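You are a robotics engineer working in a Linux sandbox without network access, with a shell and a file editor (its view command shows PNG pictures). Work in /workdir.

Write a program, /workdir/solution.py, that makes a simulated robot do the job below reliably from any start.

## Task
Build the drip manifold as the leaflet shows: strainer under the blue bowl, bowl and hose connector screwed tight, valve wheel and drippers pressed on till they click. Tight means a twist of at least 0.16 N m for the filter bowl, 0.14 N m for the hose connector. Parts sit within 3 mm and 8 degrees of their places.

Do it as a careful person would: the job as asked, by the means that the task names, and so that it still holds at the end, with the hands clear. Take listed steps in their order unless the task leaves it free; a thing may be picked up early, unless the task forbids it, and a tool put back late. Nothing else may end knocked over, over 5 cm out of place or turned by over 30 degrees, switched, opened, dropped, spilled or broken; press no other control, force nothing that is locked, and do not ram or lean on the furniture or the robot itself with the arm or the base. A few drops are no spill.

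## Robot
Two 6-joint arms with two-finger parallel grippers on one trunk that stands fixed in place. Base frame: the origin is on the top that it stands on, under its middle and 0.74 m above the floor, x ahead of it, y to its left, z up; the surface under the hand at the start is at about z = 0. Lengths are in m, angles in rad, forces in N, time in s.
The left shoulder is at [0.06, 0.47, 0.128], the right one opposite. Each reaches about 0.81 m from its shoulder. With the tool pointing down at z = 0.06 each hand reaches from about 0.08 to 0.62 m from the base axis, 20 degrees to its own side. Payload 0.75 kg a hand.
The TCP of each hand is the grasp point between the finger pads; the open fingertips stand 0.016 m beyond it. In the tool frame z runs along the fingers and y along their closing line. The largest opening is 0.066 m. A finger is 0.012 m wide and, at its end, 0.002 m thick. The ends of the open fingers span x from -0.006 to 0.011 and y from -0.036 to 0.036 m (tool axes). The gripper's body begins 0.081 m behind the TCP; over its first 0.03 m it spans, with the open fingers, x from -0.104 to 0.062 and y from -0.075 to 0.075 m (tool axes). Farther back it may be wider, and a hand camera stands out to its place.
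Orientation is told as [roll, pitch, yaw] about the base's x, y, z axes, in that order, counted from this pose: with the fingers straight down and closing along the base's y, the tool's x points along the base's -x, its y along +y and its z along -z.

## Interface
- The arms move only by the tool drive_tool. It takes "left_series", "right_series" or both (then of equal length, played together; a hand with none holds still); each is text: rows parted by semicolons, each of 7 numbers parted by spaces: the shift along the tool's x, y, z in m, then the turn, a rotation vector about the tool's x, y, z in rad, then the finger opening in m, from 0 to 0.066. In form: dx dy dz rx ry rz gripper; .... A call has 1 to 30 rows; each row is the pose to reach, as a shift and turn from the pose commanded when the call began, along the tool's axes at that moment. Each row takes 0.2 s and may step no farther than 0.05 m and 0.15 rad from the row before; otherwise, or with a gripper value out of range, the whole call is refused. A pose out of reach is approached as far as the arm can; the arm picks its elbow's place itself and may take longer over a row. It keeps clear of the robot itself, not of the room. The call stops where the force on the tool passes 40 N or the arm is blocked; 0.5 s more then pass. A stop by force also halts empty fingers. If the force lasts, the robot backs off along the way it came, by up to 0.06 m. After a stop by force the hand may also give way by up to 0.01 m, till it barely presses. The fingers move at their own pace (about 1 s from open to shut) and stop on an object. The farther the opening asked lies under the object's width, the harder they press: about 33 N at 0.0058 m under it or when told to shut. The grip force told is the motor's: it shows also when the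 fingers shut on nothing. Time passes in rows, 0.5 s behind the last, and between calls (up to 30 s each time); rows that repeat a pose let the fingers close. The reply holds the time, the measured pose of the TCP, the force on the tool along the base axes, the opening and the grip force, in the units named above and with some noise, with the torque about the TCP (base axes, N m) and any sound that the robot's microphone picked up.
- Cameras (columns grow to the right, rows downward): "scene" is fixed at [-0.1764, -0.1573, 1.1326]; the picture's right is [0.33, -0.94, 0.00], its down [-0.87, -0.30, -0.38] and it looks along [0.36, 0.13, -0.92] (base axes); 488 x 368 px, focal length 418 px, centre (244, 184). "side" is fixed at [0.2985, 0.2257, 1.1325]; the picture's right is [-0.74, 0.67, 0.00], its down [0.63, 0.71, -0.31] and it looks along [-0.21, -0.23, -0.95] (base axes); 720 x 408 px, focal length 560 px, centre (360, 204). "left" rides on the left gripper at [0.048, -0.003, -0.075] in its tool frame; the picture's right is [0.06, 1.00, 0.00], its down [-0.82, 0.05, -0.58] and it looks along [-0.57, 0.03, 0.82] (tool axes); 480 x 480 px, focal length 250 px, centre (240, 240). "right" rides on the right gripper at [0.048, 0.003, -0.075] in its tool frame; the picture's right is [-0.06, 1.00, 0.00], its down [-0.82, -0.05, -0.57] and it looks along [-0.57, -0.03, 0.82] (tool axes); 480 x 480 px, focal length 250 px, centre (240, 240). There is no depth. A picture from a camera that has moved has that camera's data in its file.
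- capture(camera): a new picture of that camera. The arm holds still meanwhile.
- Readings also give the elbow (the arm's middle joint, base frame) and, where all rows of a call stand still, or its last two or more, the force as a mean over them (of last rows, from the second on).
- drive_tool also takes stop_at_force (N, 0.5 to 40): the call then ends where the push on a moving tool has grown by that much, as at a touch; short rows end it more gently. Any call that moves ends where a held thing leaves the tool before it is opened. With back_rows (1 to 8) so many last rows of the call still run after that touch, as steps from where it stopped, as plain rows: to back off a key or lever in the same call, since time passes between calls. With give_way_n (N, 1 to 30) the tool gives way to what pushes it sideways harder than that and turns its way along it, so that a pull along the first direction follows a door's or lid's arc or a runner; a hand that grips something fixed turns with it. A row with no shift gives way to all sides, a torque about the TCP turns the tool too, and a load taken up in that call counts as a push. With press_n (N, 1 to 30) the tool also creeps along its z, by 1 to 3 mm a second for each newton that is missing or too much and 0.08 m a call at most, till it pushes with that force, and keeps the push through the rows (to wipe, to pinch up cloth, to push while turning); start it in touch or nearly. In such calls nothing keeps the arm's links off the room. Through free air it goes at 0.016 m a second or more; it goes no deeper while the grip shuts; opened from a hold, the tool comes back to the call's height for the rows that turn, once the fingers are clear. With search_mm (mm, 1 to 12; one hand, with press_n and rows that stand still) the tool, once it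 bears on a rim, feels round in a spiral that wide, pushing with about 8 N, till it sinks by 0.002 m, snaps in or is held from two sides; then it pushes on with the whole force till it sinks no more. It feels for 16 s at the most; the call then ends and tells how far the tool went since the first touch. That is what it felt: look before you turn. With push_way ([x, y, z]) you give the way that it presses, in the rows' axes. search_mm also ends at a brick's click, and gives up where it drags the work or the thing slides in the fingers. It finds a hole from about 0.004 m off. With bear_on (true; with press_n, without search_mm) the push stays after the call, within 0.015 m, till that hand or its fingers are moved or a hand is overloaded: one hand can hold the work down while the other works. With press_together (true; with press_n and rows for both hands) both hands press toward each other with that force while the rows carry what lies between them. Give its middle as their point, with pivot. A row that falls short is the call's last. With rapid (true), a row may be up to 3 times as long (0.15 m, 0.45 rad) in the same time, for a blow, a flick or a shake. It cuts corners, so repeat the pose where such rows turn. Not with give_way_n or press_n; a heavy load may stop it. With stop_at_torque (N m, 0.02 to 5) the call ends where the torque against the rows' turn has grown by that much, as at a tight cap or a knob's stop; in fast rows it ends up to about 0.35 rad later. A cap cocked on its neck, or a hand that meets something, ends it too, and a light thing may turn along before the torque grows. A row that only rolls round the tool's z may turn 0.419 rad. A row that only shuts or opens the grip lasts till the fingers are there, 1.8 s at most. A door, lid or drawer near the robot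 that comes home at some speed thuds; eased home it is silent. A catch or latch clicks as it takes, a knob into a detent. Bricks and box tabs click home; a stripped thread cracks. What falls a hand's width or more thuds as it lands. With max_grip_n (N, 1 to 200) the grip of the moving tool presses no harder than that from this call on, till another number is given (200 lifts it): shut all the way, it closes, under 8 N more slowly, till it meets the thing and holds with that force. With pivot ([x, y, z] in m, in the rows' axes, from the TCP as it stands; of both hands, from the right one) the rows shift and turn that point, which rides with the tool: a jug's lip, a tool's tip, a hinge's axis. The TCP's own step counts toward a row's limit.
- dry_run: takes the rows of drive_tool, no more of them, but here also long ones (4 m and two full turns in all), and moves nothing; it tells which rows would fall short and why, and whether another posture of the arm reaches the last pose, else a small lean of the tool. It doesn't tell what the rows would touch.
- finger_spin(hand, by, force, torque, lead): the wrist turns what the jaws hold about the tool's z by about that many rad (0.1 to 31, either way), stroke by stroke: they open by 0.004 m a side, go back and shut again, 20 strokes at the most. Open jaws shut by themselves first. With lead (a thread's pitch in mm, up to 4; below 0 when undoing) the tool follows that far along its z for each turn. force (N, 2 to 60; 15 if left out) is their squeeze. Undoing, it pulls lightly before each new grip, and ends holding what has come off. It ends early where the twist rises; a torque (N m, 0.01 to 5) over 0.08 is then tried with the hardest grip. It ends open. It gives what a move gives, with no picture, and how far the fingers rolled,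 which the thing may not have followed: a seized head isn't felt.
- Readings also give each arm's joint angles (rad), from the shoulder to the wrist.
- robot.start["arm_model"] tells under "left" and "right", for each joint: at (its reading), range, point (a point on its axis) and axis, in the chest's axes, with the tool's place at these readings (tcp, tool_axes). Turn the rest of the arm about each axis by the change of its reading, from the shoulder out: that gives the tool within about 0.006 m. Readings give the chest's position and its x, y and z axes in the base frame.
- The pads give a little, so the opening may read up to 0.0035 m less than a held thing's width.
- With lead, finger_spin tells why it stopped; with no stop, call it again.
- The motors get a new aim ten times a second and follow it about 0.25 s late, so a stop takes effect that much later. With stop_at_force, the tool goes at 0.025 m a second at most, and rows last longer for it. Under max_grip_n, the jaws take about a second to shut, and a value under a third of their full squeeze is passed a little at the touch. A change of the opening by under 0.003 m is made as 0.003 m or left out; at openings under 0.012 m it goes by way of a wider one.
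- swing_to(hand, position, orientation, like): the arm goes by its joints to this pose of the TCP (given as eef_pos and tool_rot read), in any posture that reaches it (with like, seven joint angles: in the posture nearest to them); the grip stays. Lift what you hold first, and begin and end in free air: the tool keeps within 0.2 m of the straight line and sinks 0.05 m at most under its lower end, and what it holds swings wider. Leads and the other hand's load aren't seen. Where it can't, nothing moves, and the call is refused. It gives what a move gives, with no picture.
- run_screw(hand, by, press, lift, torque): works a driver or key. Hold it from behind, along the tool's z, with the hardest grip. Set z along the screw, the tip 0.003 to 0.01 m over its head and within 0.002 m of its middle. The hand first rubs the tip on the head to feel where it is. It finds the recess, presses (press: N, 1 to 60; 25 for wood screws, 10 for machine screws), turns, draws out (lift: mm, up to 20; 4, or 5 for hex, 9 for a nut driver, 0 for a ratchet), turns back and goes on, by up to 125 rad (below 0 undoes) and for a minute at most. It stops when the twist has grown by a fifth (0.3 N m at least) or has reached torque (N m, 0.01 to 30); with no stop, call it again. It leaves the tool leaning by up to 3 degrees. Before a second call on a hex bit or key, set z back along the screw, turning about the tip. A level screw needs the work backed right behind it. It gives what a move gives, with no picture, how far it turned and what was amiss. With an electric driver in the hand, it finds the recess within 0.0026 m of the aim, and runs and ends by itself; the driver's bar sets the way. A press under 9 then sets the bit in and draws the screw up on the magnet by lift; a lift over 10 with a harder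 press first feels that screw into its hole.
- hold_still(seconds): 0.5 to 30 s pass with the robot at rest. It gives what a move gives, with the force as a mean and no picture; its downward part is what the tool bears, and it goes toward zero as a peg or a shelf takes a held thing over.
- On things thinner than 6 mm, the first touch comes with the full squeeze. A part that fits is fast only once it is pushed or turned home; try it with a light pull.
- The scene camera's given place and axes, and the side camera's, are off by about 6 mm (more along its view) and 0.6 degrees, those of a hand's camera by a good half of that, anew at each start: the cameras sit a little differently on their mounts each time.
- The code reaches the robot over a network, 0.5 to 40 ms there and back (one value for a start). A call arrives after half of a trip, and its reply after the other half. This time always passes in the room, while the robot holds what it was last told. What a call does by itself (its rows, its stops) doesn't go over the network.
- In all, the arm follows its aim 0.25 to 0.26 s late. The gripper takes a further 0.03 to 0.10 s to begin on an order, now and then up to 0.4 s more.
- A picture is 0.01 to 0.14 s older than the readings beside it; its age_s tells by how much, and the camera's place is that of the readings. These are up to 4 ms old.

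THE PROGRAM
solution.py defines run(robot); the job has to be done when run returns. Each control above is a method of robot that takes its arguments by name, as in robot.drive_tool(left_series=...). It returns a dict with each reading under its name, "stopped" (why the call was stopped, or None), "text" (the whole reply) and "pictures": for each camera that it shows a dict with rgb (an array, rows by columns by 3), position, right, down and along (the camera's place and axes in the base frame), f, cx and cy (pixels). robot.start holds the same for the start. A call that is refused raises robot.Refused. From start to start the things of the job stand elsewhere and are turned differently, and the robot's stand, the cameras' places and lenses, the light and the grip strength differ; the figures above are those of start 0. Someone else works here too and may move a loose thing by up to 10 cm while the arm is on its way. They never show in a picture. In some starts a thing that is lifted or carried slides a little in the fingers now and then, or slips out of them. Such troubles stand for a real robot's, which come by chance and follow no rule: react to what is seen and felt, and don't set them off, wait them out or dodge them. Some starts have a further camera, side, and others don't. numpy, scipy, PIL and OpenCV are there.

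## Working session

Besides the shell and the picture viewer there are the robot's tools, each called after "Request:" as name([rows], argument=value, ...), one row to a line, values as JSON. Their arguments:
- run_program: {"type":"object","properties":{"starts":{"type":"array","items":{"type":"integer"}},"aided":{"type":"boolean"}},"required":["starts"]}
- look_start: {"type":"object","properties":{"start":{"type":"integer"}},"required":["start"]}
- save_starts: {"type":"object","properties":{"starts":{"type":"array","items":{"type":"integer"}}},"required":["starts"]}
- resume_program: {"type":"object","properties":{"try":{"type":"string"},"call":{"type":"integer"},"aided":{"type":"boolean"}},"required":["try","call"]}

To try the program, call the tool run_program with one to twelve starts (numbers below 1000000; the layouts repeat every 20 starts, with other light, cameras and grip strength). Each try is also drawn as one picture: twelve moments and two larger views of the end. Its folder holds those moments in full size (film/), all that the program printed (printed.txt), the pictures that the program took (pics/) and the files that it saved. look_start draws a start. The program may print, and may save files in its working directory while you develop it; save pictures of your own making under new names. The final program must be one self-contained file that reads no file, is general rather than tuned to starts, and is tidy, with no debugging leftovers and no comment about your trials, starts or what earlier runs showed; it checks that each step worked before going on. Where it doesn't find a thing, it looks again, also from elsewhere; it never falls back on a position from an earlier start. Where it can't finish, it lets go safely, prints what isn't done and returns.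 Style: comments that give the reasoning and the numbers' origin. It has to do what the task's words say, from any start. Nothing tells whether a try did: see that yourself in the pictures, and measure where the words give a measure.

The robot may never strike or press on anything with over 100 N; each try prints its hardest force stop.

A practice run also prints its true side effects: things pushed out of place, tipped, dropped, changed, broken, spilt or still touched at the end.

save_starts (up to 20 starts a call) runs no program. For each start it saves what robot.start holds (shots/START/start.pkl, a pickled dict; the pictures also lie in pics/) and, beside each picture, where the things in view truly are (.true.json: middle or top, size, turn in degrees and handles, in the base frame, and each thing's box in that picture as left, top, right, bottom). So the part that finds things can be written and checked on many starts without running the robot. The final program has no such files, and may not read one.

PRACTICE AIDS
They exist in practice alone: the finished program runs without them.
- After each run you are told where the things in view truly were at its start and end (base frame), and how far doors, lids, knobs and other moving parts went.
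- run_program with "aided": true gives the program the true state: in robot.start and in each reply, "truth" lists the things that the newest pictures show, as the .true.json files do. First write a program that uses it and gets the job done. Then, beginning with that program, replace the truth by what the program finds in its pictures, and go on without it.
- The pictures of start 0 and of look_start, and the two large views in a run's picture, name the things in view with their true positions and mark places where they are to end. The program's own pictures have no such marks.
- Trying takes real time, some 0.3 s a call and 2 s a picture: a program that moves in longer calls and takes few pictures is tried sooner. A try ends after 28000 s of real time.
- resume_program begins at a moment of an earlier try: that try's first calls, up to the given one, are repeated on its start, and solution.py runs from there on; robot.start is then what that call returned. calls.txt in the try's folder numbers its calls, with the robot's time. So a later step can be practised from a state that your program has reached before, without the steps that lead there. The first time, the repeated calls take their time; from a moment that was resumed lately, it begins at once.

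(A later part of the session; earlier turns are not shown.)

```bash
cd /workdir && ls && wc -l src/*.py exp/*.py && cat build.sh && cat src/00_head.py src/10_shapes.py
```

```text
__pycache__
build.sh
crop.py
data
exp
mont.py
pics
runs
shots
solution.py
src
start0
sub.py
tmp
tools_leaf.py
view
    74 src/00_head.py
   131 src/10_shapes.py
   310 src/20_vision.py
   156 src/25_finding.py
   248 src/30_arm.py
   108 src/35_clearance.py
   245 src/40_world.py
   207 src/45_plans.py
   177 src/50_job.py
   299 src/55_fitting.py
    17 exp/a5.py
     5 exp/a5b.py
    11 exp/a5c.py
    28 exp/armfit.py
    29 exp/armfit2.py
    60 exp/base.py
    39 exp/calman.py
    37 exp/calman2.py
    50 exp/calman3.py
    53 exp/calman4.py
    69 exp/calpart.py
    29 exp/col.py
    22 exp/col2.py
    18 exp/col3.py
    94 exp/dbg.py
    21 exp/e1.py
    21 exp/e2.py
    15 exp/e3.py
    46 exp/e4.py
    22 exp/e5.py
    26 exp/e6.py
    21 exp/e7.py
     2 exp/e8.py
    19 exp/fing0.py
    52 exp/fing1.py
    19 exp/gr.py
    13 exp/j2.py
    20 exp/jl.py
    14 exp/jn.py
    13 exp/jn2.py
    17 exp/jrec.py
    22 exp/kin.py
    23 exp/kp.py
    19 exp/kp2.py
    20 exp/lf.py
  2046 exp/lib.py
    19 exp/mkset.py
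    41 exp/ov0.py
    21 exp/rect.py
    34 exp/replay.py
    17 exp/snaps.py
    20 exp/t1.py
    10 exp/t2.py
    19 exp/t3.py
    16 exp/t4.py
    19 exp/t5.py
    32 exp/t6.py
    34 exp/t7.py
    15 exp/t8.py
    16 exp/v1.py
   143 exp/vis.py
    14 exp/wall.py
  5457 total
#!/bin/bash
# build.sh [extra files]: concatenates the modules into solution.py
cd /workdir; cat src/[0-9]*.py "$@" > solution.py; python3 -m py_compile solution.py && wc -l solution.py
"""Builds the drip manifold of the leaflet with two soft arms and their cameras."""
import contextlib
import copy

import cv2
import numpy as np
from scipy.spatial.transform import Rotation

# ----------------------------------------------------------------------------------------------
# Geometry. A pose is a 4 x 4 matrix; a twist is a shift and then a turn, along the base axes.
# ----------------------------------------------------------------------------------------------

MM = 0.001
UP = np.array([0.0, 0.0, 1.0])
FINGERS_DOWN = np.diag([-1.0, 1.0, -1.0])  # the tool's axes at roll = pitch = yaw = 0


def unit(v):
    return v / (np.linalg.norm(v, axis=-1, keepdims=True) + 1e-12)


def wrapped(angle):
    return (angle + np.pi) % (2 * np.pi) - np.pi


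def heading(v):
    return np.arctan2(v[1], v[0])


def turn(w):
    return cv2.Rodrigues(np.asarray(w, float))[0]


def rotvec(R):
    sine = (R - R.T)[(2, 0, 1), (1, 2, 0)] / 2
    angle = np.arctan2(np.linalg.norm(sine), (np.trace(R) - 1) / 2)
    return angle * unit(sine) if angle < 3 else Rotation.from_matrix(R).as_rotvec()


def frame(position=(0, 0, 0), axes=np.eye(3)):
    T = np.eye(4)
    T[:3, :3], T[:3, 3] = axes, position
    return T


def inverse(T):
    return frame(-T[:3, 3] @ T[:3, :3], T[:3, :3].T)


def placed(T, points):
    return np.asarray(points) @ T[:3, :3].T + T[:3, 3]


def twisted(T, twist):
    return frame(T[:3, 3] + twist[:3], turn(twist[3:]) @ T[:3, :3])


def twist_to(A, B):
    return np.r_[B[:3, 3] - A[:3, 3], rotvec(B[:3, :3] @ A[:3, :3].T)]


def shifted(T, shift):
    return frame(T[:3, 3] + shift, T[:3, :3])


def spun(T, centre, angle):
    """Turned clockwise, as seen from above, about the upright through a point."""
    R = turn(-angle * UP)
    return frame(centre + R @ (T[:3, 3] - centre), R @ T[:3, :3])


def tool_axes(yaw, lean=0.0):
    """Fingers down, the hand's camera looking toward yaw; lean swings the tips toward the camera."""
    return turn(yaw * UP) @ FINGERS_DOWN @ turn([0, lean, 0])


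# ----------------------------------------------------------------------------------------------
# Shapes, as stacks of cones and a few boxes. The sizes (mm) were measured by fitting these
# outlines to close pictures of the things from many sides.
# ----------------------------------------------------------------------------------------------

# Typical colours. Only their ratios are used, so the light and a camera's cast drop out.
COLOURS = dict(bench=(120, 155, 195), slab=(165, 165, 160), black=(48, 50, 56), valve=(140, 150, 163),
               brass=(175, 145, 45), barb=(130, 140, 155), steel=(200, 203, 208), wood=(230, 200, 140),
               yellow=(215, 175, 40), mesh=(115, 115, 125), blue=(35, 85, 190), orange=(220, 110, 35),
               white=(225, 225, 225), red=(190, 35, 35), green=(35, 140, 65))
STUFF = {name: i for i, name in enumerate(COLOURS)}
DARK = 20  # added before taking logarithms, so that the grain of dark pixels does not count
LOG_COLOURS = np.log(np.array(list(COLOURS.values()), float) + DARK)


def lathe(stuff, outline, origin=(0, 0, 0), axis=UP):
    """Cones (origin, axis, z0, r0, z1, r1, stuff) through an outline of (height, radius) in mm."""
    return [np.r_[np.multiply(origin, MM), axis, np.multiply([*a, *b], MM), STUFF[stuff]]
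            for a, b in zip(outline, outline[1:]) if b[0] > a[0]]


def box(stuff, middle, half):
    return np.multiply(middle, MM), np.multiply(half, MM), STUFF[stuff]


class Body:
    def __init__(self, name, cones=(), boxes=(), rest=np.eye(4)):
        self.name = name
        self.cones = np.reshape(cones, (-1, 11))
        self.boxes = list(boxes)
        self.rest = rest  # its pose when it stands at the origin
        self.pose = None

    @property
    def position(self):
        return self.pose[:3, 3]

    @property
    def axis(self):
        return self.pose[:3, 2]


# Places along the manifold (mm from the slab's middle, toward the drippers).
INLET, FILTER, VALVE, BARBS = -155.1, -90.4, -22.6, (32.1, 72.1, 112.1, 152.1)
SLAB_TOP, BOARD_TOP = 29.6, 9.0


def manifold_body():
    on_pipe, along = (0, 0, 45.7), (1, 0, 0)
    cones = lathe("black", [(INLET, 11.9), (167, 11.9), (169, 9.9)], on_pipe, along)
    boxes = [box("slab", (0, 0, SLAB_TOP / 2), (178.7, 48.9, SLAB_TOP / 2))]
    for clamp in (-126.3, 92.1):
        cones += lathe("steel", [(clamp - 5, 13.7), (clamp + 5, 13.7)], on_pipe, along)
        boxes.append(box("steel", (clamp, 0, SLAB_TOP + 0.5), (5, 32, 0.5)))
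    for barb in BARBS:
        cones += lathe("black", [(45.7, 7.5), (62.6, 7.5)], (barb, 0, 0))
        cones += lathe("barb", [(62.6, 3), (70.8, 3), (71.8, 2.3)], (barb, 0, 0))
    cones += lathe("valve", [(SLAB_TOP, 15.8), (63.7, 15.8), (67.5, 6)], (VALVE, 0, 0))
    cones += lathe("brass", [(67.5, 3.8), (76.2, 3.8), (77.2, 3)], (VALVE, 0, 0))
    cones += lathe("black", [(SLAB_TOP, 21.5), (40, 22.7), (66.9, 22.7), (66.9, 16.9), (78.5, 16.9),
                             (80, 15.4)], (FILTER, 0, 0))
    cones += lathe("black", [(SLAB_TOP, 14.6), (67, 14.6), (67, 12), (77, 12), (78.5, 10.5)], (INLET, 0, 0))
    return Body("manifold", cones, boxes)


def board_body():
    return Body("board", boxes=[box("wood", (0, 0, BOARD_TOP / 2), (129.2, 84.5, BOARD_TOP / 2))])


def leaflet_body(thickness):
    """The sheet leans back by 30 degrees; a thickness of 100 mm takes in the prop behind it."""
    return Body("leaflet", boxes=[box("white", (0, 153, -thickness / 2), (210, 153, thickness / 2))],
                rest=frame((0, -0.0965, 0), turn((np.pi / 3, 0, 0))))


class Part(Body):
    """A round part. Its origin is the middle of its open foot, and z is its axis."""

    def __init__(self, name, colour, cones, grip, seat, rim, fit, tight=None):
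        super().__init__(name, cones)
        self.colour = colour
        self.fit, self.tight = fit, tight  # "stand", "screw" (till so many N m) or "press"
        self.height = self.cones[:, 8].max()
        self.radius = self.cones[:, [7, 9]].max()
        self.body_height = self.cones[self.cones[:, 9] > 0.8 * self.radius, 8].max()  # without a nozzle
        self.grip_height, self.grip_width = np.multiply(grip, MM)  # where the pads take it
        self.seat = np.multiply([seat[0], 0, seat[1]], MM)  # its foot when home, on the manifold
        self.rim = rim * MM  # height of the top of what it goes onto
        self.depth = self.rim - self.seat[2]
        self.clear_height = self.height - self.grip_height + 0.035  # lifts the fingertips 30 mm over it
        self.state = "loose"  # then "held", "started" (on its seat, but not yet fast) and "home"
        self.in_hand = self.on_manifold = None  # its pose in what carries it
        self.gripped = None  # its pose in the hand when it was last known for sure
        self.last_seen = None  # where it was when it went missing
        self.starts = self.misses = 0  # how often it has been set onto its seat, and has not gone on
        self.turned, self.twists = 0.0, []  # how far the hand has turned it, and what it felt
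        self.fast = False  # its snap has been heard, or its twist felt

    def lose(self):
        self.last_seen = self.position
        self.state, self.pose, self.on_manifold = "loose", None, None


def parts_in_order():
    """The leaflet's steps; from the valve outward it shows the drippers red, green, green, red."""
    strainer = (lathe("yellow", [(0, 10.9), (12.4, 10.9)]) + lathe("mesh", [(12.4, 10.9), (24.3, 10.9)])
                + lathe("yellow", [(24.3, 10.9), (30.3, 10.9)]) + lathe("mesh", [(30.3, 10.9), (42.2, 10.9)])
                + lathe("yellow", [(42.2, 10.9), (54.7, 10.9), (56, 9.6)]))
    bowl = lathe("blue", [(0, 22.1), (17.4, 22.1), (17.4, 21.4), (58.1, 21.4), (64, 18.2)])
    connector = lathe("orange", [(0, 16.5), (15.8, 16.5), (21, 8.4), (28, 8.4), (28, 7.9), (39.6, 7.9),
                                 (42, 6.7)])
    wheel = lathe("white", [(0, 15.5), (15.8, 15.5), (18, 13.8)])
    dripper = [(0, 8.9), (5.3, 9.7), (12.1, 9.7), (14.8, 8.4), (14.8, 3), (21.9, 3), (25, 2)]
    parts = [Part("strainer", "yellow", strainer, (44, 22), (FILTER, 68), 80, "stand"),
             Part("filter bowl", "blue", bowl, (45, 43), (FILTER, 67), 80, "screw", 0.16),
             Part("hose connector", "orange", connector, (10, 33), (INLET, 68.5), 78.5, "screw", 0.14),
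             Part("valve wheel", "white", wheel, (10, 31), (VALVE, 68), 77.2, "press")]
    for barb, colour in zip(BARBS, ("red", "green", "green", "red")):
        parts.append(Part(colour + " dripper", colour, lathe(colour, dripper), (9, 19.5), (barb, 64), 71.8, "press"))
    return parts


# Corners of a finger's outline in the tool frame, y counted from its pad: along the front edge to
# the tip, across the tip, and back along the rear edge. Triangulated in the hand cameras' pictures.
FINGER = MM * np.array([(19.0, 24.9, -35.7), (8.96, 2.52, 14.77), (11.4, 0.16, 16.35), (-1.08, -0.05, 16.0),
                        (-12.94, 3.25, -16.76), (-25.3, 6.71, -50.8)])
PINCH = MM * np.array([1, 0, 11])  # the point between the pads that is put on a part's axis
TIPS = MM * np.array([5, 0, 16])  # the middle between the fingertips
FULLY_OPEN = 0.066
```

```bash
cd /workdir && cat src/20_vision.py src/25_finding.py
```

```text
# ----------------------------------------------------------------------------------------------
# Vision: predict the outlines of known shapes in a picture, and move the shapes (or the camera)
# till the outlines lie on the picture's edges.
# ----------------------------------------------------------------------------------------------

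class View:
    """A picture and the pose of its camera (x right, y down, z along the view)."""

    def __init__(self, picture):
        self.rgb = picture["rgb"]
        self.focal = picture["f"]
        self.centre = np.array([picture["cx"], picture["cy"]]) - 0.5  # pixels count from their middles
        axes = np.stack([picture["right"], picture["down"], picture["along"]], 1)
        self.pose = frame(picture["position"], Rotation.from_matrix(axes).as_matrix())
        self.smooth = cv2.GaussianBlur(self.rgb.astype(np.float32), (0, 0), 0.6)
        self.hidden = np.zeros(self.rgb.shape[:2], np.uint8)
        self.located = False  # whether its pose has been corrected by the things that it shows
        self.slope_cache, self.tones, self.nearest = {}, None, None  # worked out when first needed

    def local(self, points):
        return (points - self.pose[:3, 3]) @ self.pose[:3, :3]

    def pixels(self, points):
        p = self.local(points)
        return self.centre + self.focal * p[..., :2] / np.maximum(p[..., 2:], 1e-3)

    def rays(self, pixels):
        flat = (pixels - self.centre) / self.focal
        return unit(np.concatenate([flat, np.ones_like(flat[..., :1])], -1) @ self.pose[:3, :3].T)

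    def on_level(self, pixels, height):
        rays = self.rays(pixels)
        return self.pose[:3, 3] + rays * (height - self.pose[2, 3]) / np.minimum(rays[..., 2:], -1e-3)

    def shows(self, points, border=4):
        uv = self.pixels(points)
        size = np.array(self.rgb.shape[1::-1])
        inside = (self.local(points)[..., 2] > 0.02) & ((uv > border) & (uv < size - 1 - border)).all(-1)
        index = np.clip(uv.round().astype(int), 0, size - 1)
        return inside & (self.hidden[index[..., 1], index[..., 0]] == 0)

    def flow(self, points, pivot):
        """Pixels that the points move for each unit of a twist about the pivot: n x 2 x 6."""
        p = self.local(points)
        R = self.pose[:3, :3]
        shift = self.focal / p[:, 2, None, None] * (R.T[:2] - (p[:, :2] / p[:, 2:])[..., None] * R[:, 2])
        return np.concatenate([shift, np.cross((points - pivot)[:, None], shift)], 2)

    def slopes(self, blur):
        """Gradients of the log colours, scaled so that a step edge gives its own height."""
        if blur not in self.slope_cache:
            log = cv2.GaussianBlur(np.log(self.smooth + DARK), (0, 0), blur)
            both = np.concatenate([np.gradient(log, axis=1), np.gradient(log, axis=0)], 2)
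            self.slope_cache[blur] = both * (2.5 * blur + 1) * (self.hidden[..., None] == 0)
        return self.slope_cache[blur]

    def hide_fingers(self, tool, opening):
        """Masks each finger, and its knuckle, which stands out over the front edge."""
        front, tip, heel = FINGER[0], FINGER[2], FINGER[5]
        knuckle = MM * np.array([(21.8, 5, -38), (21.8, 31, -38)])
        beyond = [(0, 0.1, -0.06), (-0.04, 0.006, -0.07)]
        for side in (1, -1):
            for outline in ([front, tip + (0, 0.0015, 0), tip, FINGER[3], heel, beyond[1], beyond[0]],
                            [*knuckle, beyond[0], beyond[1]]):
                corners = (np.array(outline) + (0, opening / 2, 0)) * (1, side, 1)
                cv2.fillPoly(self.hidden, [self.pixels(placed(tool, corners)).round().astype(np.int32)], 1)
        self.hidden = cv2.dilate(self.hidden, np.ones((7, 7), np.uint8))


def solids(bodies):
    """The bodies' cones and boxes in the base frame, each with the index of its body."""
    cones, boxes = [np.zeros((0, 12))], []
    for i, body in enumerate(bodies):
        c, R = body.cones, body.pose[:3, :3]
        cones.append(np.c_[placed(body.pose, c[:, :3]), c[:, 3:6] @ R.T, c[:, 6:], np.full(len(c), i)])
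        boxes += [(R, placed(body.pose, middle), half, stuff, i) for middle, half, stuff in body.boxes]
    return np.vstack(cones), boxes


def cast(eye, rays, cones, boxes):
    """Distance, stuff and body of what each ray meets first; the bench is body -1."""
    miss = 99.0
    hits = [np.where(rays[:, 2] < -1e-3, eye[2] / np.maximum(-rays[:, 2], 1e-3), miss - 1)[:, None]]
    with np.errstate(all="ignore"):
        offset, axis = eye - cones[:, :3], cones[:, 3:6]
        z0, r0, z1, r1 = cones[:, 6:10].T
        eye_z, ray_z = (offset * axis).sum(1), rays @ axis.T
        # Squared distance from the axis along the ray: a t^2 + 2 b t + c.
        a, b, c = 1 - ray_z ** 2, rays @ offset.T - eye_z * ray_z, (offset ** 2).sum(1) - eye_z ** 2
        taper = (r1 - r0) / (z1 - z0)
        eye_r = r0 + taper * (eye_z - z0)
        a2, b2 = a - (taper * ray_z) ** 2, b - eye_r * taper * ray_z
        t = (-b2 - np.sqrt(b2 ** 2 - a2 * (c - eye_r ** 2))) / a2
        z = eye_z + t * ray_z
        nearest = np.where((z >= z0) & (z <= z1) & (t > 0), t, miss)
        for z, r in ((z0, r0), (z1, r1)):
            t = (z - eye_z) / ray_z
            nearest = np.where((t > 0) & (t < nearest) & ((a * t + 2 * b) * t + c <= r * r), t, nearest)
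        hits.append(nearest)
        for R, middle, half, _, _ in boxes:
            start, way = (eye - middle) @ R, rays @ R
            t1, t2 = (-half - start) / way, (half - start) / way
            enter, leave = np.minimum(t1, t2).max(1), np.maximum(t1, t2).min(1)
            hits.append(np.where((enter < leave) & (enter > 0), enter, miss)[:, None])
    hits = np.hstack(hits)
    first = hits.argmin(1)
    stuff = np.r_[STUFF["bench"], cones[:, 10], [b[3] for b in boxes]].astype(int)
    owner = np.r_[-1, cones[:, 11], [b[4] for b in boxes]].astype(int)
    return hits[np.arange(len(rays)), first], stuff[first], owner[first]


def creases(eye, cones, boxes, step):
    """Points and tangents on everything that could show as an edge: rims, flanks and box edges."""
    found, last_rim = [], None

    def add(points, tangents, owner):
        found.append(np.c_[points, np.broadcast_to(tangents, points.shape), np.full(len(points), owner)])

    def spread(n):
        return (np.arange(n)[:, None] + 0.5) / max(n, 1)

    for cone in cones:
        origin, axis, (z0, r0, z1, r1), owner = cone[:3], cone[3:6], cone[6:10], cone[11]
        eye_z = (eye - origin) @ axis
        to_eye = eye - origin - eye_z * axis
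        near, side = unit(to_eye), np.cross(axis, unit(to_eye))
        for z, r in ((z0, r0), (z1, r1)):
            if last_rim != (*origin, z, r):
                last_rim = (*origin, z, r)
                angle = 2 * np.pi * spread(max(16, int(2 * np.pi * r / step)))
                cos, sin = np.cos(angle), np.sin(angle)
                add(origin + z * axis + r * (cos * near + sin * side), cos * side - sin * near, owner)
        taper = (r1 - r0) / (z1 - z0)
        cos = np.clip((r0 + taper * (eye_z - z0)) / (np.linalg.norm(to_eye) + 1e-9), -1, 1)
        u = spread(int(np.ceil((z1 - z0) / step / 1.5)))
        for sin in np.sqrt(1 - cos ** 2) * np.array([-1, 1]):
            out = cos * near + sin * side
            add(origin + (z0 + u * (z1 - z0)) * axis + (r0 + u * (r1 - r0)) * out, axis + taper * out, owner)
    for R, middle, half, stuff, owner in boxes:
        for k in range(3):
            u = 2 * spread(int(half[k] / step)) - 1
            for signs in ((1, 1), (1, -1), (-1, 1), (-1, -1)):
                corners = np.roll(np.c_[u, np.tile(signs, (len(u), 1))], k, axis=1)
                if stuff == STUFF["slab"]:  # its foot is lost in its own shadow
                    corners = corners[corners[:, 2] > -1]
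                add(middle + (corners * half) @ R.T, R[:, k], owner)
    found = np.vstack(found)
    return found[:, :3], unit(found[:, 3:6]), found[:, 6].astype(int)


class Edges:
    """Points of an outline, with the change of log colour expected along each one's normal."""

    def __init__(self, view, points, tangents, owner):
        self.points, self.owner = points, owner
        self.pixels = view.pixels(points)
        along = unit(view.pixels(points + 1e-4 * tangents) - self.pixels)
        self.normals = np.c_[-along[:, 1], along[:, 0]]
        self.weights = np.zeros((len(points), 3))

    def keep(self, which):
        for name, values in vars(self).items():
            setattr(self, name, values[which])

    def expect(self, before, after):
        """Weights that turn the expected change into 1. Where the hues differ, brightness counts
        little, because shading and shadows change it."""
        change = LOG_COLOURS[after] - LOG_COLOURS[before]
        grey = change.mean(1, keepdims=True)
        hue = change - grey
        weights = hue + grey * np.where(np.linalg.norm(hue, axis=1, keepdims=True) > 0.25, 0.1, 1)
        self.weights = weights / (weights * change).sum(1, keepdims=True)


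def outline(view, bodies, others=(), step=0.002):
    """The edges of the bodies that the view should show; the others only hide things."""
    eye = view.pose[:3, 3]
    points, tangents, owner = creases(eye, *solids(bodies), step)
    seen = view.shows(points)
    edges = Edges(view, points[seen], tangents[seen], owner[seen])
    # An edge is usable where the stuff changes right at it and then stays so for 2 px either way.
    probes = edges.pixels + np.array([-0.15, 0.15, -2, 2])[:, None, None] * edges.normals
    distance, stuff, _ = cast(eye, view.rays(probes.reshape(-1, 2)), *solids([*bodies, *others]))
    distance, stuff = distance.reshape(4, -1), stuff.reshape(4, -1)
    in_front = np.abs(distance[:2].min(0) - np.linalg.norm(edges.points - eye, axis=1)) < 0.004
    usable = in_front & (stuff[0] != stuff[1]) & (stuff[0] == stuff[2]) & (stuff[1] == stuff[3])
    edges.keep(usable)
    edges.expect(stuff[0, usable], stuff[1, usable])
    return edges


def finger_outline(view, tool, opening):
    points, tangents = [], []
    for side in (1, -1):
        corners = placed(tool, (FINGER + (0, opening / 2, 0)) * (1, side, 1))
        for i, start, end, n in ((0, 0.45, 0.97, 22), (2, 0.25, 0.85, 8), (3, 0.04, 0.96, 16),
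                                 (4, 0.04, 0.85, 16)):
            way = corners[i + 1] - corners[i]
            points.append(corners[i] + np.linspace(start, end, n)[:, None] * way)
            tangents.append(np.tile(side * unit(way), (n, 1)))
    points = np.vstack(points)
    edges = Edges(view, points, np.vstack(tangents), np.zeros(len(points), int))
    edges.expect(np.full(len(points), STUFF["black"]), np.full(len(points), STUFF["steel"]))
    return edges


def measure(view, edges, reach):
    """How far along its normal (px) the best matching edge lies from each point; NaN for none."""
    along = np.arange(-reach - 2, reach + 2.01, 0.5)
    line = edges.pixels[:, None] + along[:, None] * edges.normals[:, None]
    sideways = edges.normals[:, None, ::-1] * (1, -1)
    colours = np.mean([cv2.remap(view.smooth, (line + k * sideways).astype(np.float32), None, cv2.INTER_LINEAR,
                                 borderMode=cv2.BORDER_REPLICATE) for k in (-1, 0, 1)], 0)
    log = np.log(colours + DARK)
    match, along = ((log[:, 4:] - log[:, :-4]) * edges.weights[:, None]).sum(2), along[2:-2]
    peak = np.pad((match[:, 1:-1] >= match[:, :-2]) & (match[:, 1:-1] > match[:, 2:]), ((0, 0), (1, 1)))
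    score = np.where(peak & (match > 0.15), np.minimum(match, 0.8) * np.exp(-0.8 * (along / reach) ** 2), 0)
    best = score.argmax(1)
    # Logarithms pull an edge toward its dark side, so its exact place comes from the plain colours.
    index = np.clip(best[:, None] + np.arange(-2, 7), 0, colours.shape[1] - 1)
    near = np.take_along_axis(colours, index[..., None], 1)
    rise = np.maximum((np.diff(near, axis=1) * (near[:, -1:] - near[:, :1])).sum(2), 0) ** 2 + 1e-9
    offset = along[best] + rise @ (0.5 * np.arange(8) - 1.75) / rise.sum(1)
    return np.where(score.max(1) > 0, offset, np.nan)


def rough_guesses(view, edges, flow, count):
    """Searches the unknowns (each of unit spread) for values that lay the edges onto the picture's:
    a swarm of guesses, of which the best are scattered ever less on an ever sharper picture."""
    rng = np.random.default_rng(0)
    some = rng.permutation(len(flow))[:160]
    flow = flow[some].reshape(-1, flow.shape[2])
    weights = (edges.normals[some, :, None] * edges.weights[some, None]).reshape(-1, 6).astype(np.float32)
    _, spread, basis = np.linalg.svd(flow / np.sqrt(len(some)), full_matrices=False)
    basis, spread = basis[spread > 0.2], spread[spread > 0.2]
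    swarm = 1.2 * rng.standard_normal((2400, len(spread)))
    for blur in (5, 3, 3, 2, 1.2):
        pixels = edges.pixels[some] + (swarm @ basis @ flow.T).reshape(len(swarm), -1, 2)
        u, v = np.clip(pixels.round().astype(int), 0, np.array(view.rgb.shape[1::-1]) - 1).transpose(2, 0, 1)
        match = np.clip(np.einsum("gnc,nc->gn", view.slopes(blur)[v, u], weights), 0, 0.7).mean(1)
        best = swarm[np.argsort(0.002 * (swarm ** 2).sum(1) - match)[:40]]
        scatter = np.minimum(0.5, 0.7 * blur / spread) * rng.random((1000, 1))
        swarm = np.vstack([best, np.tile(best, (25, 1)) + scatter * rng.standard_normal((1000, len(spread)))])
    guesses = []
    for guess in best:
        if len(guesses) < count and all(np.linalg.norm((guess - g) * spread) > 4 for g in guesses):
            guesses.append(guess)
    return [guess @ basis for guess in guesses]


class Fit:
    """Moves bodies, or the view itself, till the outline lies on the picture's edges.

    movers: bodies in the order of the outline's owners, and then perhaps the view.
    spread: their stacked twists for one standard deviation of each unknown.
    """
    EDGE_NOISE = 2.0  # px; one point is good to 0.3 px, but its neighbours share its error

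    def __init__(self, view, movers, spread, predict, tries=2):
        self.view, self.movers, self.spread, self.predict = view, movers, spread, predict
        self.before = [mover.pose for mover in movers]
        nothing = np.zeros(spread.shape[1])
        edges, flow = self.linearised(nothing)
        results = [self.refined(nothing, (5, 3, 2))]
        unsure = len(flow) > 10 and np.sqrt((flow ** 2).sum((1, 2)).mean()) > 3
        if unsure and tries and results[0][2].sum() <= 0.8 * len(results[0][2]):
            results += [self.refined(guess, (6, 4, 3, 2)) for guess in rough_guesses(view, edges, flow, tries)]
        self.values, self.covariance, self.good, self.edges = max(
            results, key=lambda r: r[2].sum() * r[2].sum() / (len(r[2]) + 1) - 0.5 * r[0] @ r[0])
        self.apply(self.values)

    def apply(self, values):
        for mover, pose, twist in zip(self.movers, self.before, (self.spread @ values).reshape(-1, 6)):
            mover.pose = twisted(pose, twist)

    def undo(self):
        self.apply(0 * self.values)

    def linearised(self, values):
        self.apply(values)
        edges = self.predict()
        flows = []
        for i, mover in enumerate(self.movers):
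            share = -1 if mover is self.view else (edges.owner == i)[:, None, None]
            flows.append(share * self.view.flow(edges.points, mover.pose[:3, 3]))
        return edges, np.concatenate(flows, 2) @ self.spread

    def refined(self, values, reaches):
        information = prior = np.eye(len(values))
        for reach in reaches:
            edges, flow = self.linearised(values)
            if not len(flow):
                return values, prior, np.zeros(0, bool), edges
            offset = measure(self.view, edges, reach)
            found = ~np.isnan(offset)
            slope, offset = np.einsum("ni,nik->nk", edges.normals, flow), np.nan_to_num(offset)
            step = 0 * values
            for scale in np.geomspace(0.7 * reach, max(0.5, 0.2 * reach), 6):  # outliers fade out
                weight = found / (self.EDGE_NOISE * (1 + ((offset - slope @ step) / scale) ** 2)) ** 2
                information = prior + slope.T @ (weight[:, None] * slope)
                step = np.linalg.solve(information, slope.T @ (weight * offset) - values)
            values = values + step
        return values, np.linalg.inv(information), found & (np.abs(offset - slope @ step) < 1.2), edges

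    def matches(self, owner=None):
        """How many of the expected edge points were found, and what share of them that is."""
        good = self.good if owner is None else self.good[self.edges.owner == owner]
        return int(good.sum()), good.sum() / max(len(good), 1)


# ----------------------------------------------------------------------------------------------
# Finding things anywhere in a picture, roughly, by their colours.
# ----------------------------------------------------------------------------------------------

# Blueness, greenness and lightness (logarithms of ratios) beside the bench's own, and their spreads,
# as sampled in pictures of all cameras.
TONES = dict(bench=((0, 0, -0.1), (0.12, 0.06, 0.45)), slab=((-0.32, 0, 0.05), (0.1, 0.06, 0.28)),
             black=((-0.25, 0, -0.8), (0.13, 0.06, 0.38)), valve=((-0.25, 0, 0.1), (0.15, 0.15, 0.3)),
             wood=((-0.72, 0.085, 0.05), (0.17, 0.055, 0.4)), white=((-0.33, 0, 0.4), (0.1, 0.06, 0.18)),
             yellow=((-1.25, 0.32, 0), (0.3, 0.1, 0.45)), orange=((-1.4, 0.04, -0.4), (0.25, 0.09, 0.5)),
             red=((-1.25, -0.42, -0.45), (0.35, 0.17, 0.5)), green=((-0.25, 0.52, -0.35), (0.25, 0.17, 0.5)),
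             blue=((0.58, 0, -0.3), (0.22, 0.1, 0.5)))


def tones(view):
    """The picture's tones beside the bench's, which is the bluest large area in front of the robot."""
    if view.tones is None:
        red, green, blue = np.log(view.smooth + DARK).transpose(2, 0, 1)
        tone = np.dstack([blue - red, green - (red + blue) / 2, (red + green + blue) / 3])
        points = np.mgrid[-0.05:0.4:0.01, -0.4:0.4:0.01, 0:1].reshape(3, -1).T
        u, v = view.pixels(points[view.shows(points)]).round().astype(int).T
        sample = tone[v, u][np.abs(tone[v, u, 0] - 0.35) < 0.25]  # no camera's cast is stronger
        bench = (0.33, 0.02, 5.1)
        if len(sample) > 30:
            bench = np.median(sample[sample[:, 0] >= np.median(sample[:, 0])], 0)
        view.tones = (tone - bench).astype(np.float32)
    return view.tones


def unlikeness(tone, stuff):
    middle, spread = np.float32(TONES[stuff])
    return (((tone - middle) / spread) ** 2).sum(-1)


def shows_stuff(view, stuff):
    """The pixels that are more like this stuff than like any other. White shades into grey."""
    if view.nearest is None:
        view.nearest = np.argmin([unlikeness(tones(view), name) for name in TONES], 0)
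    names = ("white", "slab", "valve") if stuff == "white" else (stuff,)
    return np.isin(view.nearest, [list(TONES).index(name) for name in names]) & (view.hidden == 0)


def border(body, grow):
    """Points round the top face of a body's first box, so much outside (or inside) its edge."""
    middle, half, _ = body.boxes[0]
    u, v = np.linspace(-1, 1, 10), np.linspace(-1, 1, 6)
    ring = [(a, s) for a in u for s in (-1, 1)] + [(s, b) for b in v for s in (-1, 1)]
    return middle + np.c_[ring * (half[:2] + grow), np.full(len(ring), half[2])]


def landmarks(body):
    """Groups of points of a large thing, each with the tone that it should show."""
    stuff = dict(manifold="slab", board="wood", leaflet="white")[body.name]
    groups = [(stuff, border(body, -0.008)), ("bench", border(body, 0.012))]
    if body.name == "manifold":  # the light valve and the wide dark filter head tell its ends apart
        ring = np.c_[np.cos(np.arange(8) * np.pi / 4), np.sin(np.arange(8) * np.pi / 4), np.zeros(8)]
        pipe = [(u, 0, 52) for u in (-160, -145, -60, -50, 10, 30, 50, 70, 115, 135, 155)]
        groups += [("black", MM * np.array(pipe)), ("valve", MM * (9 * ring + (VALVE, 0, 62))),
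                   ("black", MM * (17 * ring + (FILTER, 0, 60)))]
    return groups


def find_large(view, body):
    """Where on the bench the body's landmarks fit the view best, and how well (0 to 1): a swarm of
    guesses at x, y and yaw, of which the best are scattered ever less."""
    rng = np.random.default_rng(0)
    groups = [(np.exp(-0.4 * unlikeness(tones(view), stuff)), placed(body.rest, points))
              for stuff, points in landmarks(body)]
    swarm = rng.uniform((-0.6, -0.55, -np.pi), (0.65, 0.55, np.pi), (30000, 3))
    swarm = swarm[view.shows(swarm * (1, 1, 0), -60)]
    if len(swarm) < 100:
        return 0.0, None
    distance = np.linalg.norm(swarm[:, :2].mean(0) - view.pose[:2, 3]) + view.pose[2, 3]
    for blur in (0.012, 0.008, 0.005, 0.003, 0.002, 0.001):
        cos, sin = np.cos(swarm[:, 2:]), np.sin(swarm[:, 2:])
        score = np.ones(len(swarm))
        for like, (x, y, z) in ((like, points.T) for like, points in groups):
            points = np.dstack([swarm[:, :1] + cos * x - sin * y, swarm[:, 1:2] + sin * x + cos * y, 0 * cos + z])
            soft = cv2.GaussianBlur(np.where(view.hidden, 0.3, like), (0, 0), blur * view.focal / distance)
            seen = cv2.remap(soft, view.pixels(points).astype(np.float32), None, cv2.INTER_LINEAR, borderValue=0.3)
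            score *= seen.mean(1)
        if body.name == "leaflet":  # it is set up to be read from the robot's place
            score *= swarm[:, 1] * cos[:, 0] > swarm[:, 0] * sin[:, 0]
        best = swarm[np.argsort(-score)[:150]]
        scatter = rng.standard_normal((3000, 3)) * blur * (1.5, 1.5, 10) * rng.random((3000, 1))
        scatter[::4, 2] += np.pi
        swarm = np.vstack([best, np.tile(best, (20, 1)) + scatter])
    x, y, yaw = best[0]
    return score.max() ** (1 / len(groups)), frame((x, y, 0), turn(yaw * UP)) @ body.rest


def silhouette(view, part, others=()):
    """A grid of pixels round a part, and at which of them its own colour should show."""
    middle = placed(part.pose, part.height / 2 * UP)
    size = 1.3 * np.hypot(part.radius, part.height / 2) * view.focal / max(view.local(middle)[2], 0.03)
    pixels = (view.pixels(middle) + size * np.mgrid[-1:1:30j, -1:1:30j].reshape(2, -1).T).round().astype(int)
    pixels = pixels[((pixels >= 0) & (pixels < view.rgb.shape[1::-1])).all(1)]
    pixels = pixels[view.hidden[pixels[:, 1], pixels[:, 0]] == 0]
    _, stuff, owner = cast(view.pose[:3, 3], view.rays(pixels), *solids([part, *others]))
    return pixels, (owner == 0) & (stuff == STUFF[part.colour])


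def colour_share(view, part, others):
    """What share of the part shows its colour where it is thought to be; None if it is out of sight."""
    pixels, own = silhouette(view, part, others)
    if own.sum() < 40 or not view.shows(placed(part.pose, part.height / 2 * UP), -10):
        return None
    return shows_stuff(view, part.colour)[pixels[own, 1], pixels[own, 0]].mean()


def blobs(view, part, others):
    """Patches of a part's colour and size that the other things do not explain, each as a mask, its
    middle pixel and the height of what lies under it."""
    mask = cv2.morphologyEx(shows_stuff(view, part.colour).astype(np.uint8), cv2.MORPH_OPEN, np.ones((3, 3)))
    eye, (v, u) = view.pose[:3, 3], np.nonzero(mask[::3, ::3])
    if not len(u):
        return
    rays = view.rays(3.0 * np.c_[u, v])
    distance, stuff, owner = (np.concatenate(column) for column in zip(*(
        cast(eye, rays[i:i + 2000], *solids(others)) for i in range(0, len(rays), 2000))))
    like = [STUFF[part.colour], STUFF["white"]] + [STUFF[name] for name in (
        ("slab", "valve", "steel", "barb", "black", "mesh") if part.colour == "white" else ("brass",))]
    explained = np.zeros_like(mask)
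    explained[3 * v, 3 * u] = np.isin(stuff, like) | (distance > 1.5 * eye[2] + 0.25)
    mask[cv2.dilate(explained, np.ones((7, 7))) > 0] = 0
    join = int(0.014 * view.focal / eye[2]) if part.colour == "yellow" else 2  # across the strainer's mesh
    count, labels = cv2.connectedComponents(cv2.dilate(mask, np.ones((join + 1, join + 1))))
    for label in range(1, count):
        patch = (labels == label) & (mask > 0)
        middle = np.mean(np.nonzero(patch), 1)[::-1]
        ray = view.rays(middle[None])
        depth = cast(eye, ray, *solids([body for body in others if body.boxes]))[0][0]
        area = patch.sum() * (depth / view.focal) ** 2
        if 0.25 < area / (np.pi * part.radius ** 2) < 7 and patch.sum() > 8:
            yield patch, middle, (eye + depth * ray[0])[2]


def resting_poses(view, part, patch, middle, ground):
    """The ways in which the part may rest at a patch, each with how well it covers it, best first."""
    ways = [(np.eye(3), part.height / 2)]
    if part.body_height > 0.9 * part.height:  # it has a flat top to stand on
        ways.append((turn((np.pi, 0, 0)), part.height / 2))
    ways += [(turn(yaw * UP) @ turn((0, np.pi / 2, 0)), part.radius) for yaw in np.arange(16) * np.pi / 8]
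    found = []
    for axes, height in ways:
        aim = middle
        for _ in range(2):  # the second time with its own middle pixel on the patch's
            part.pose = frame(view.on_level(aim, ground + height) - axes[:, 2] * part.height / 2, axes)
            pixels, own = silhouette(view, part)
            aim = aim + middle - pixels[own].mean(0) if own.any() else aim
        shown = patch[pixels[:, 1], pixels[:, 0]]
        found.append(((own & shown).sum() / max((own | shown).sum(), 1), part.pose))
    part.pose = None
    return sorted(found, key=lambda entry: -entry[0])
```

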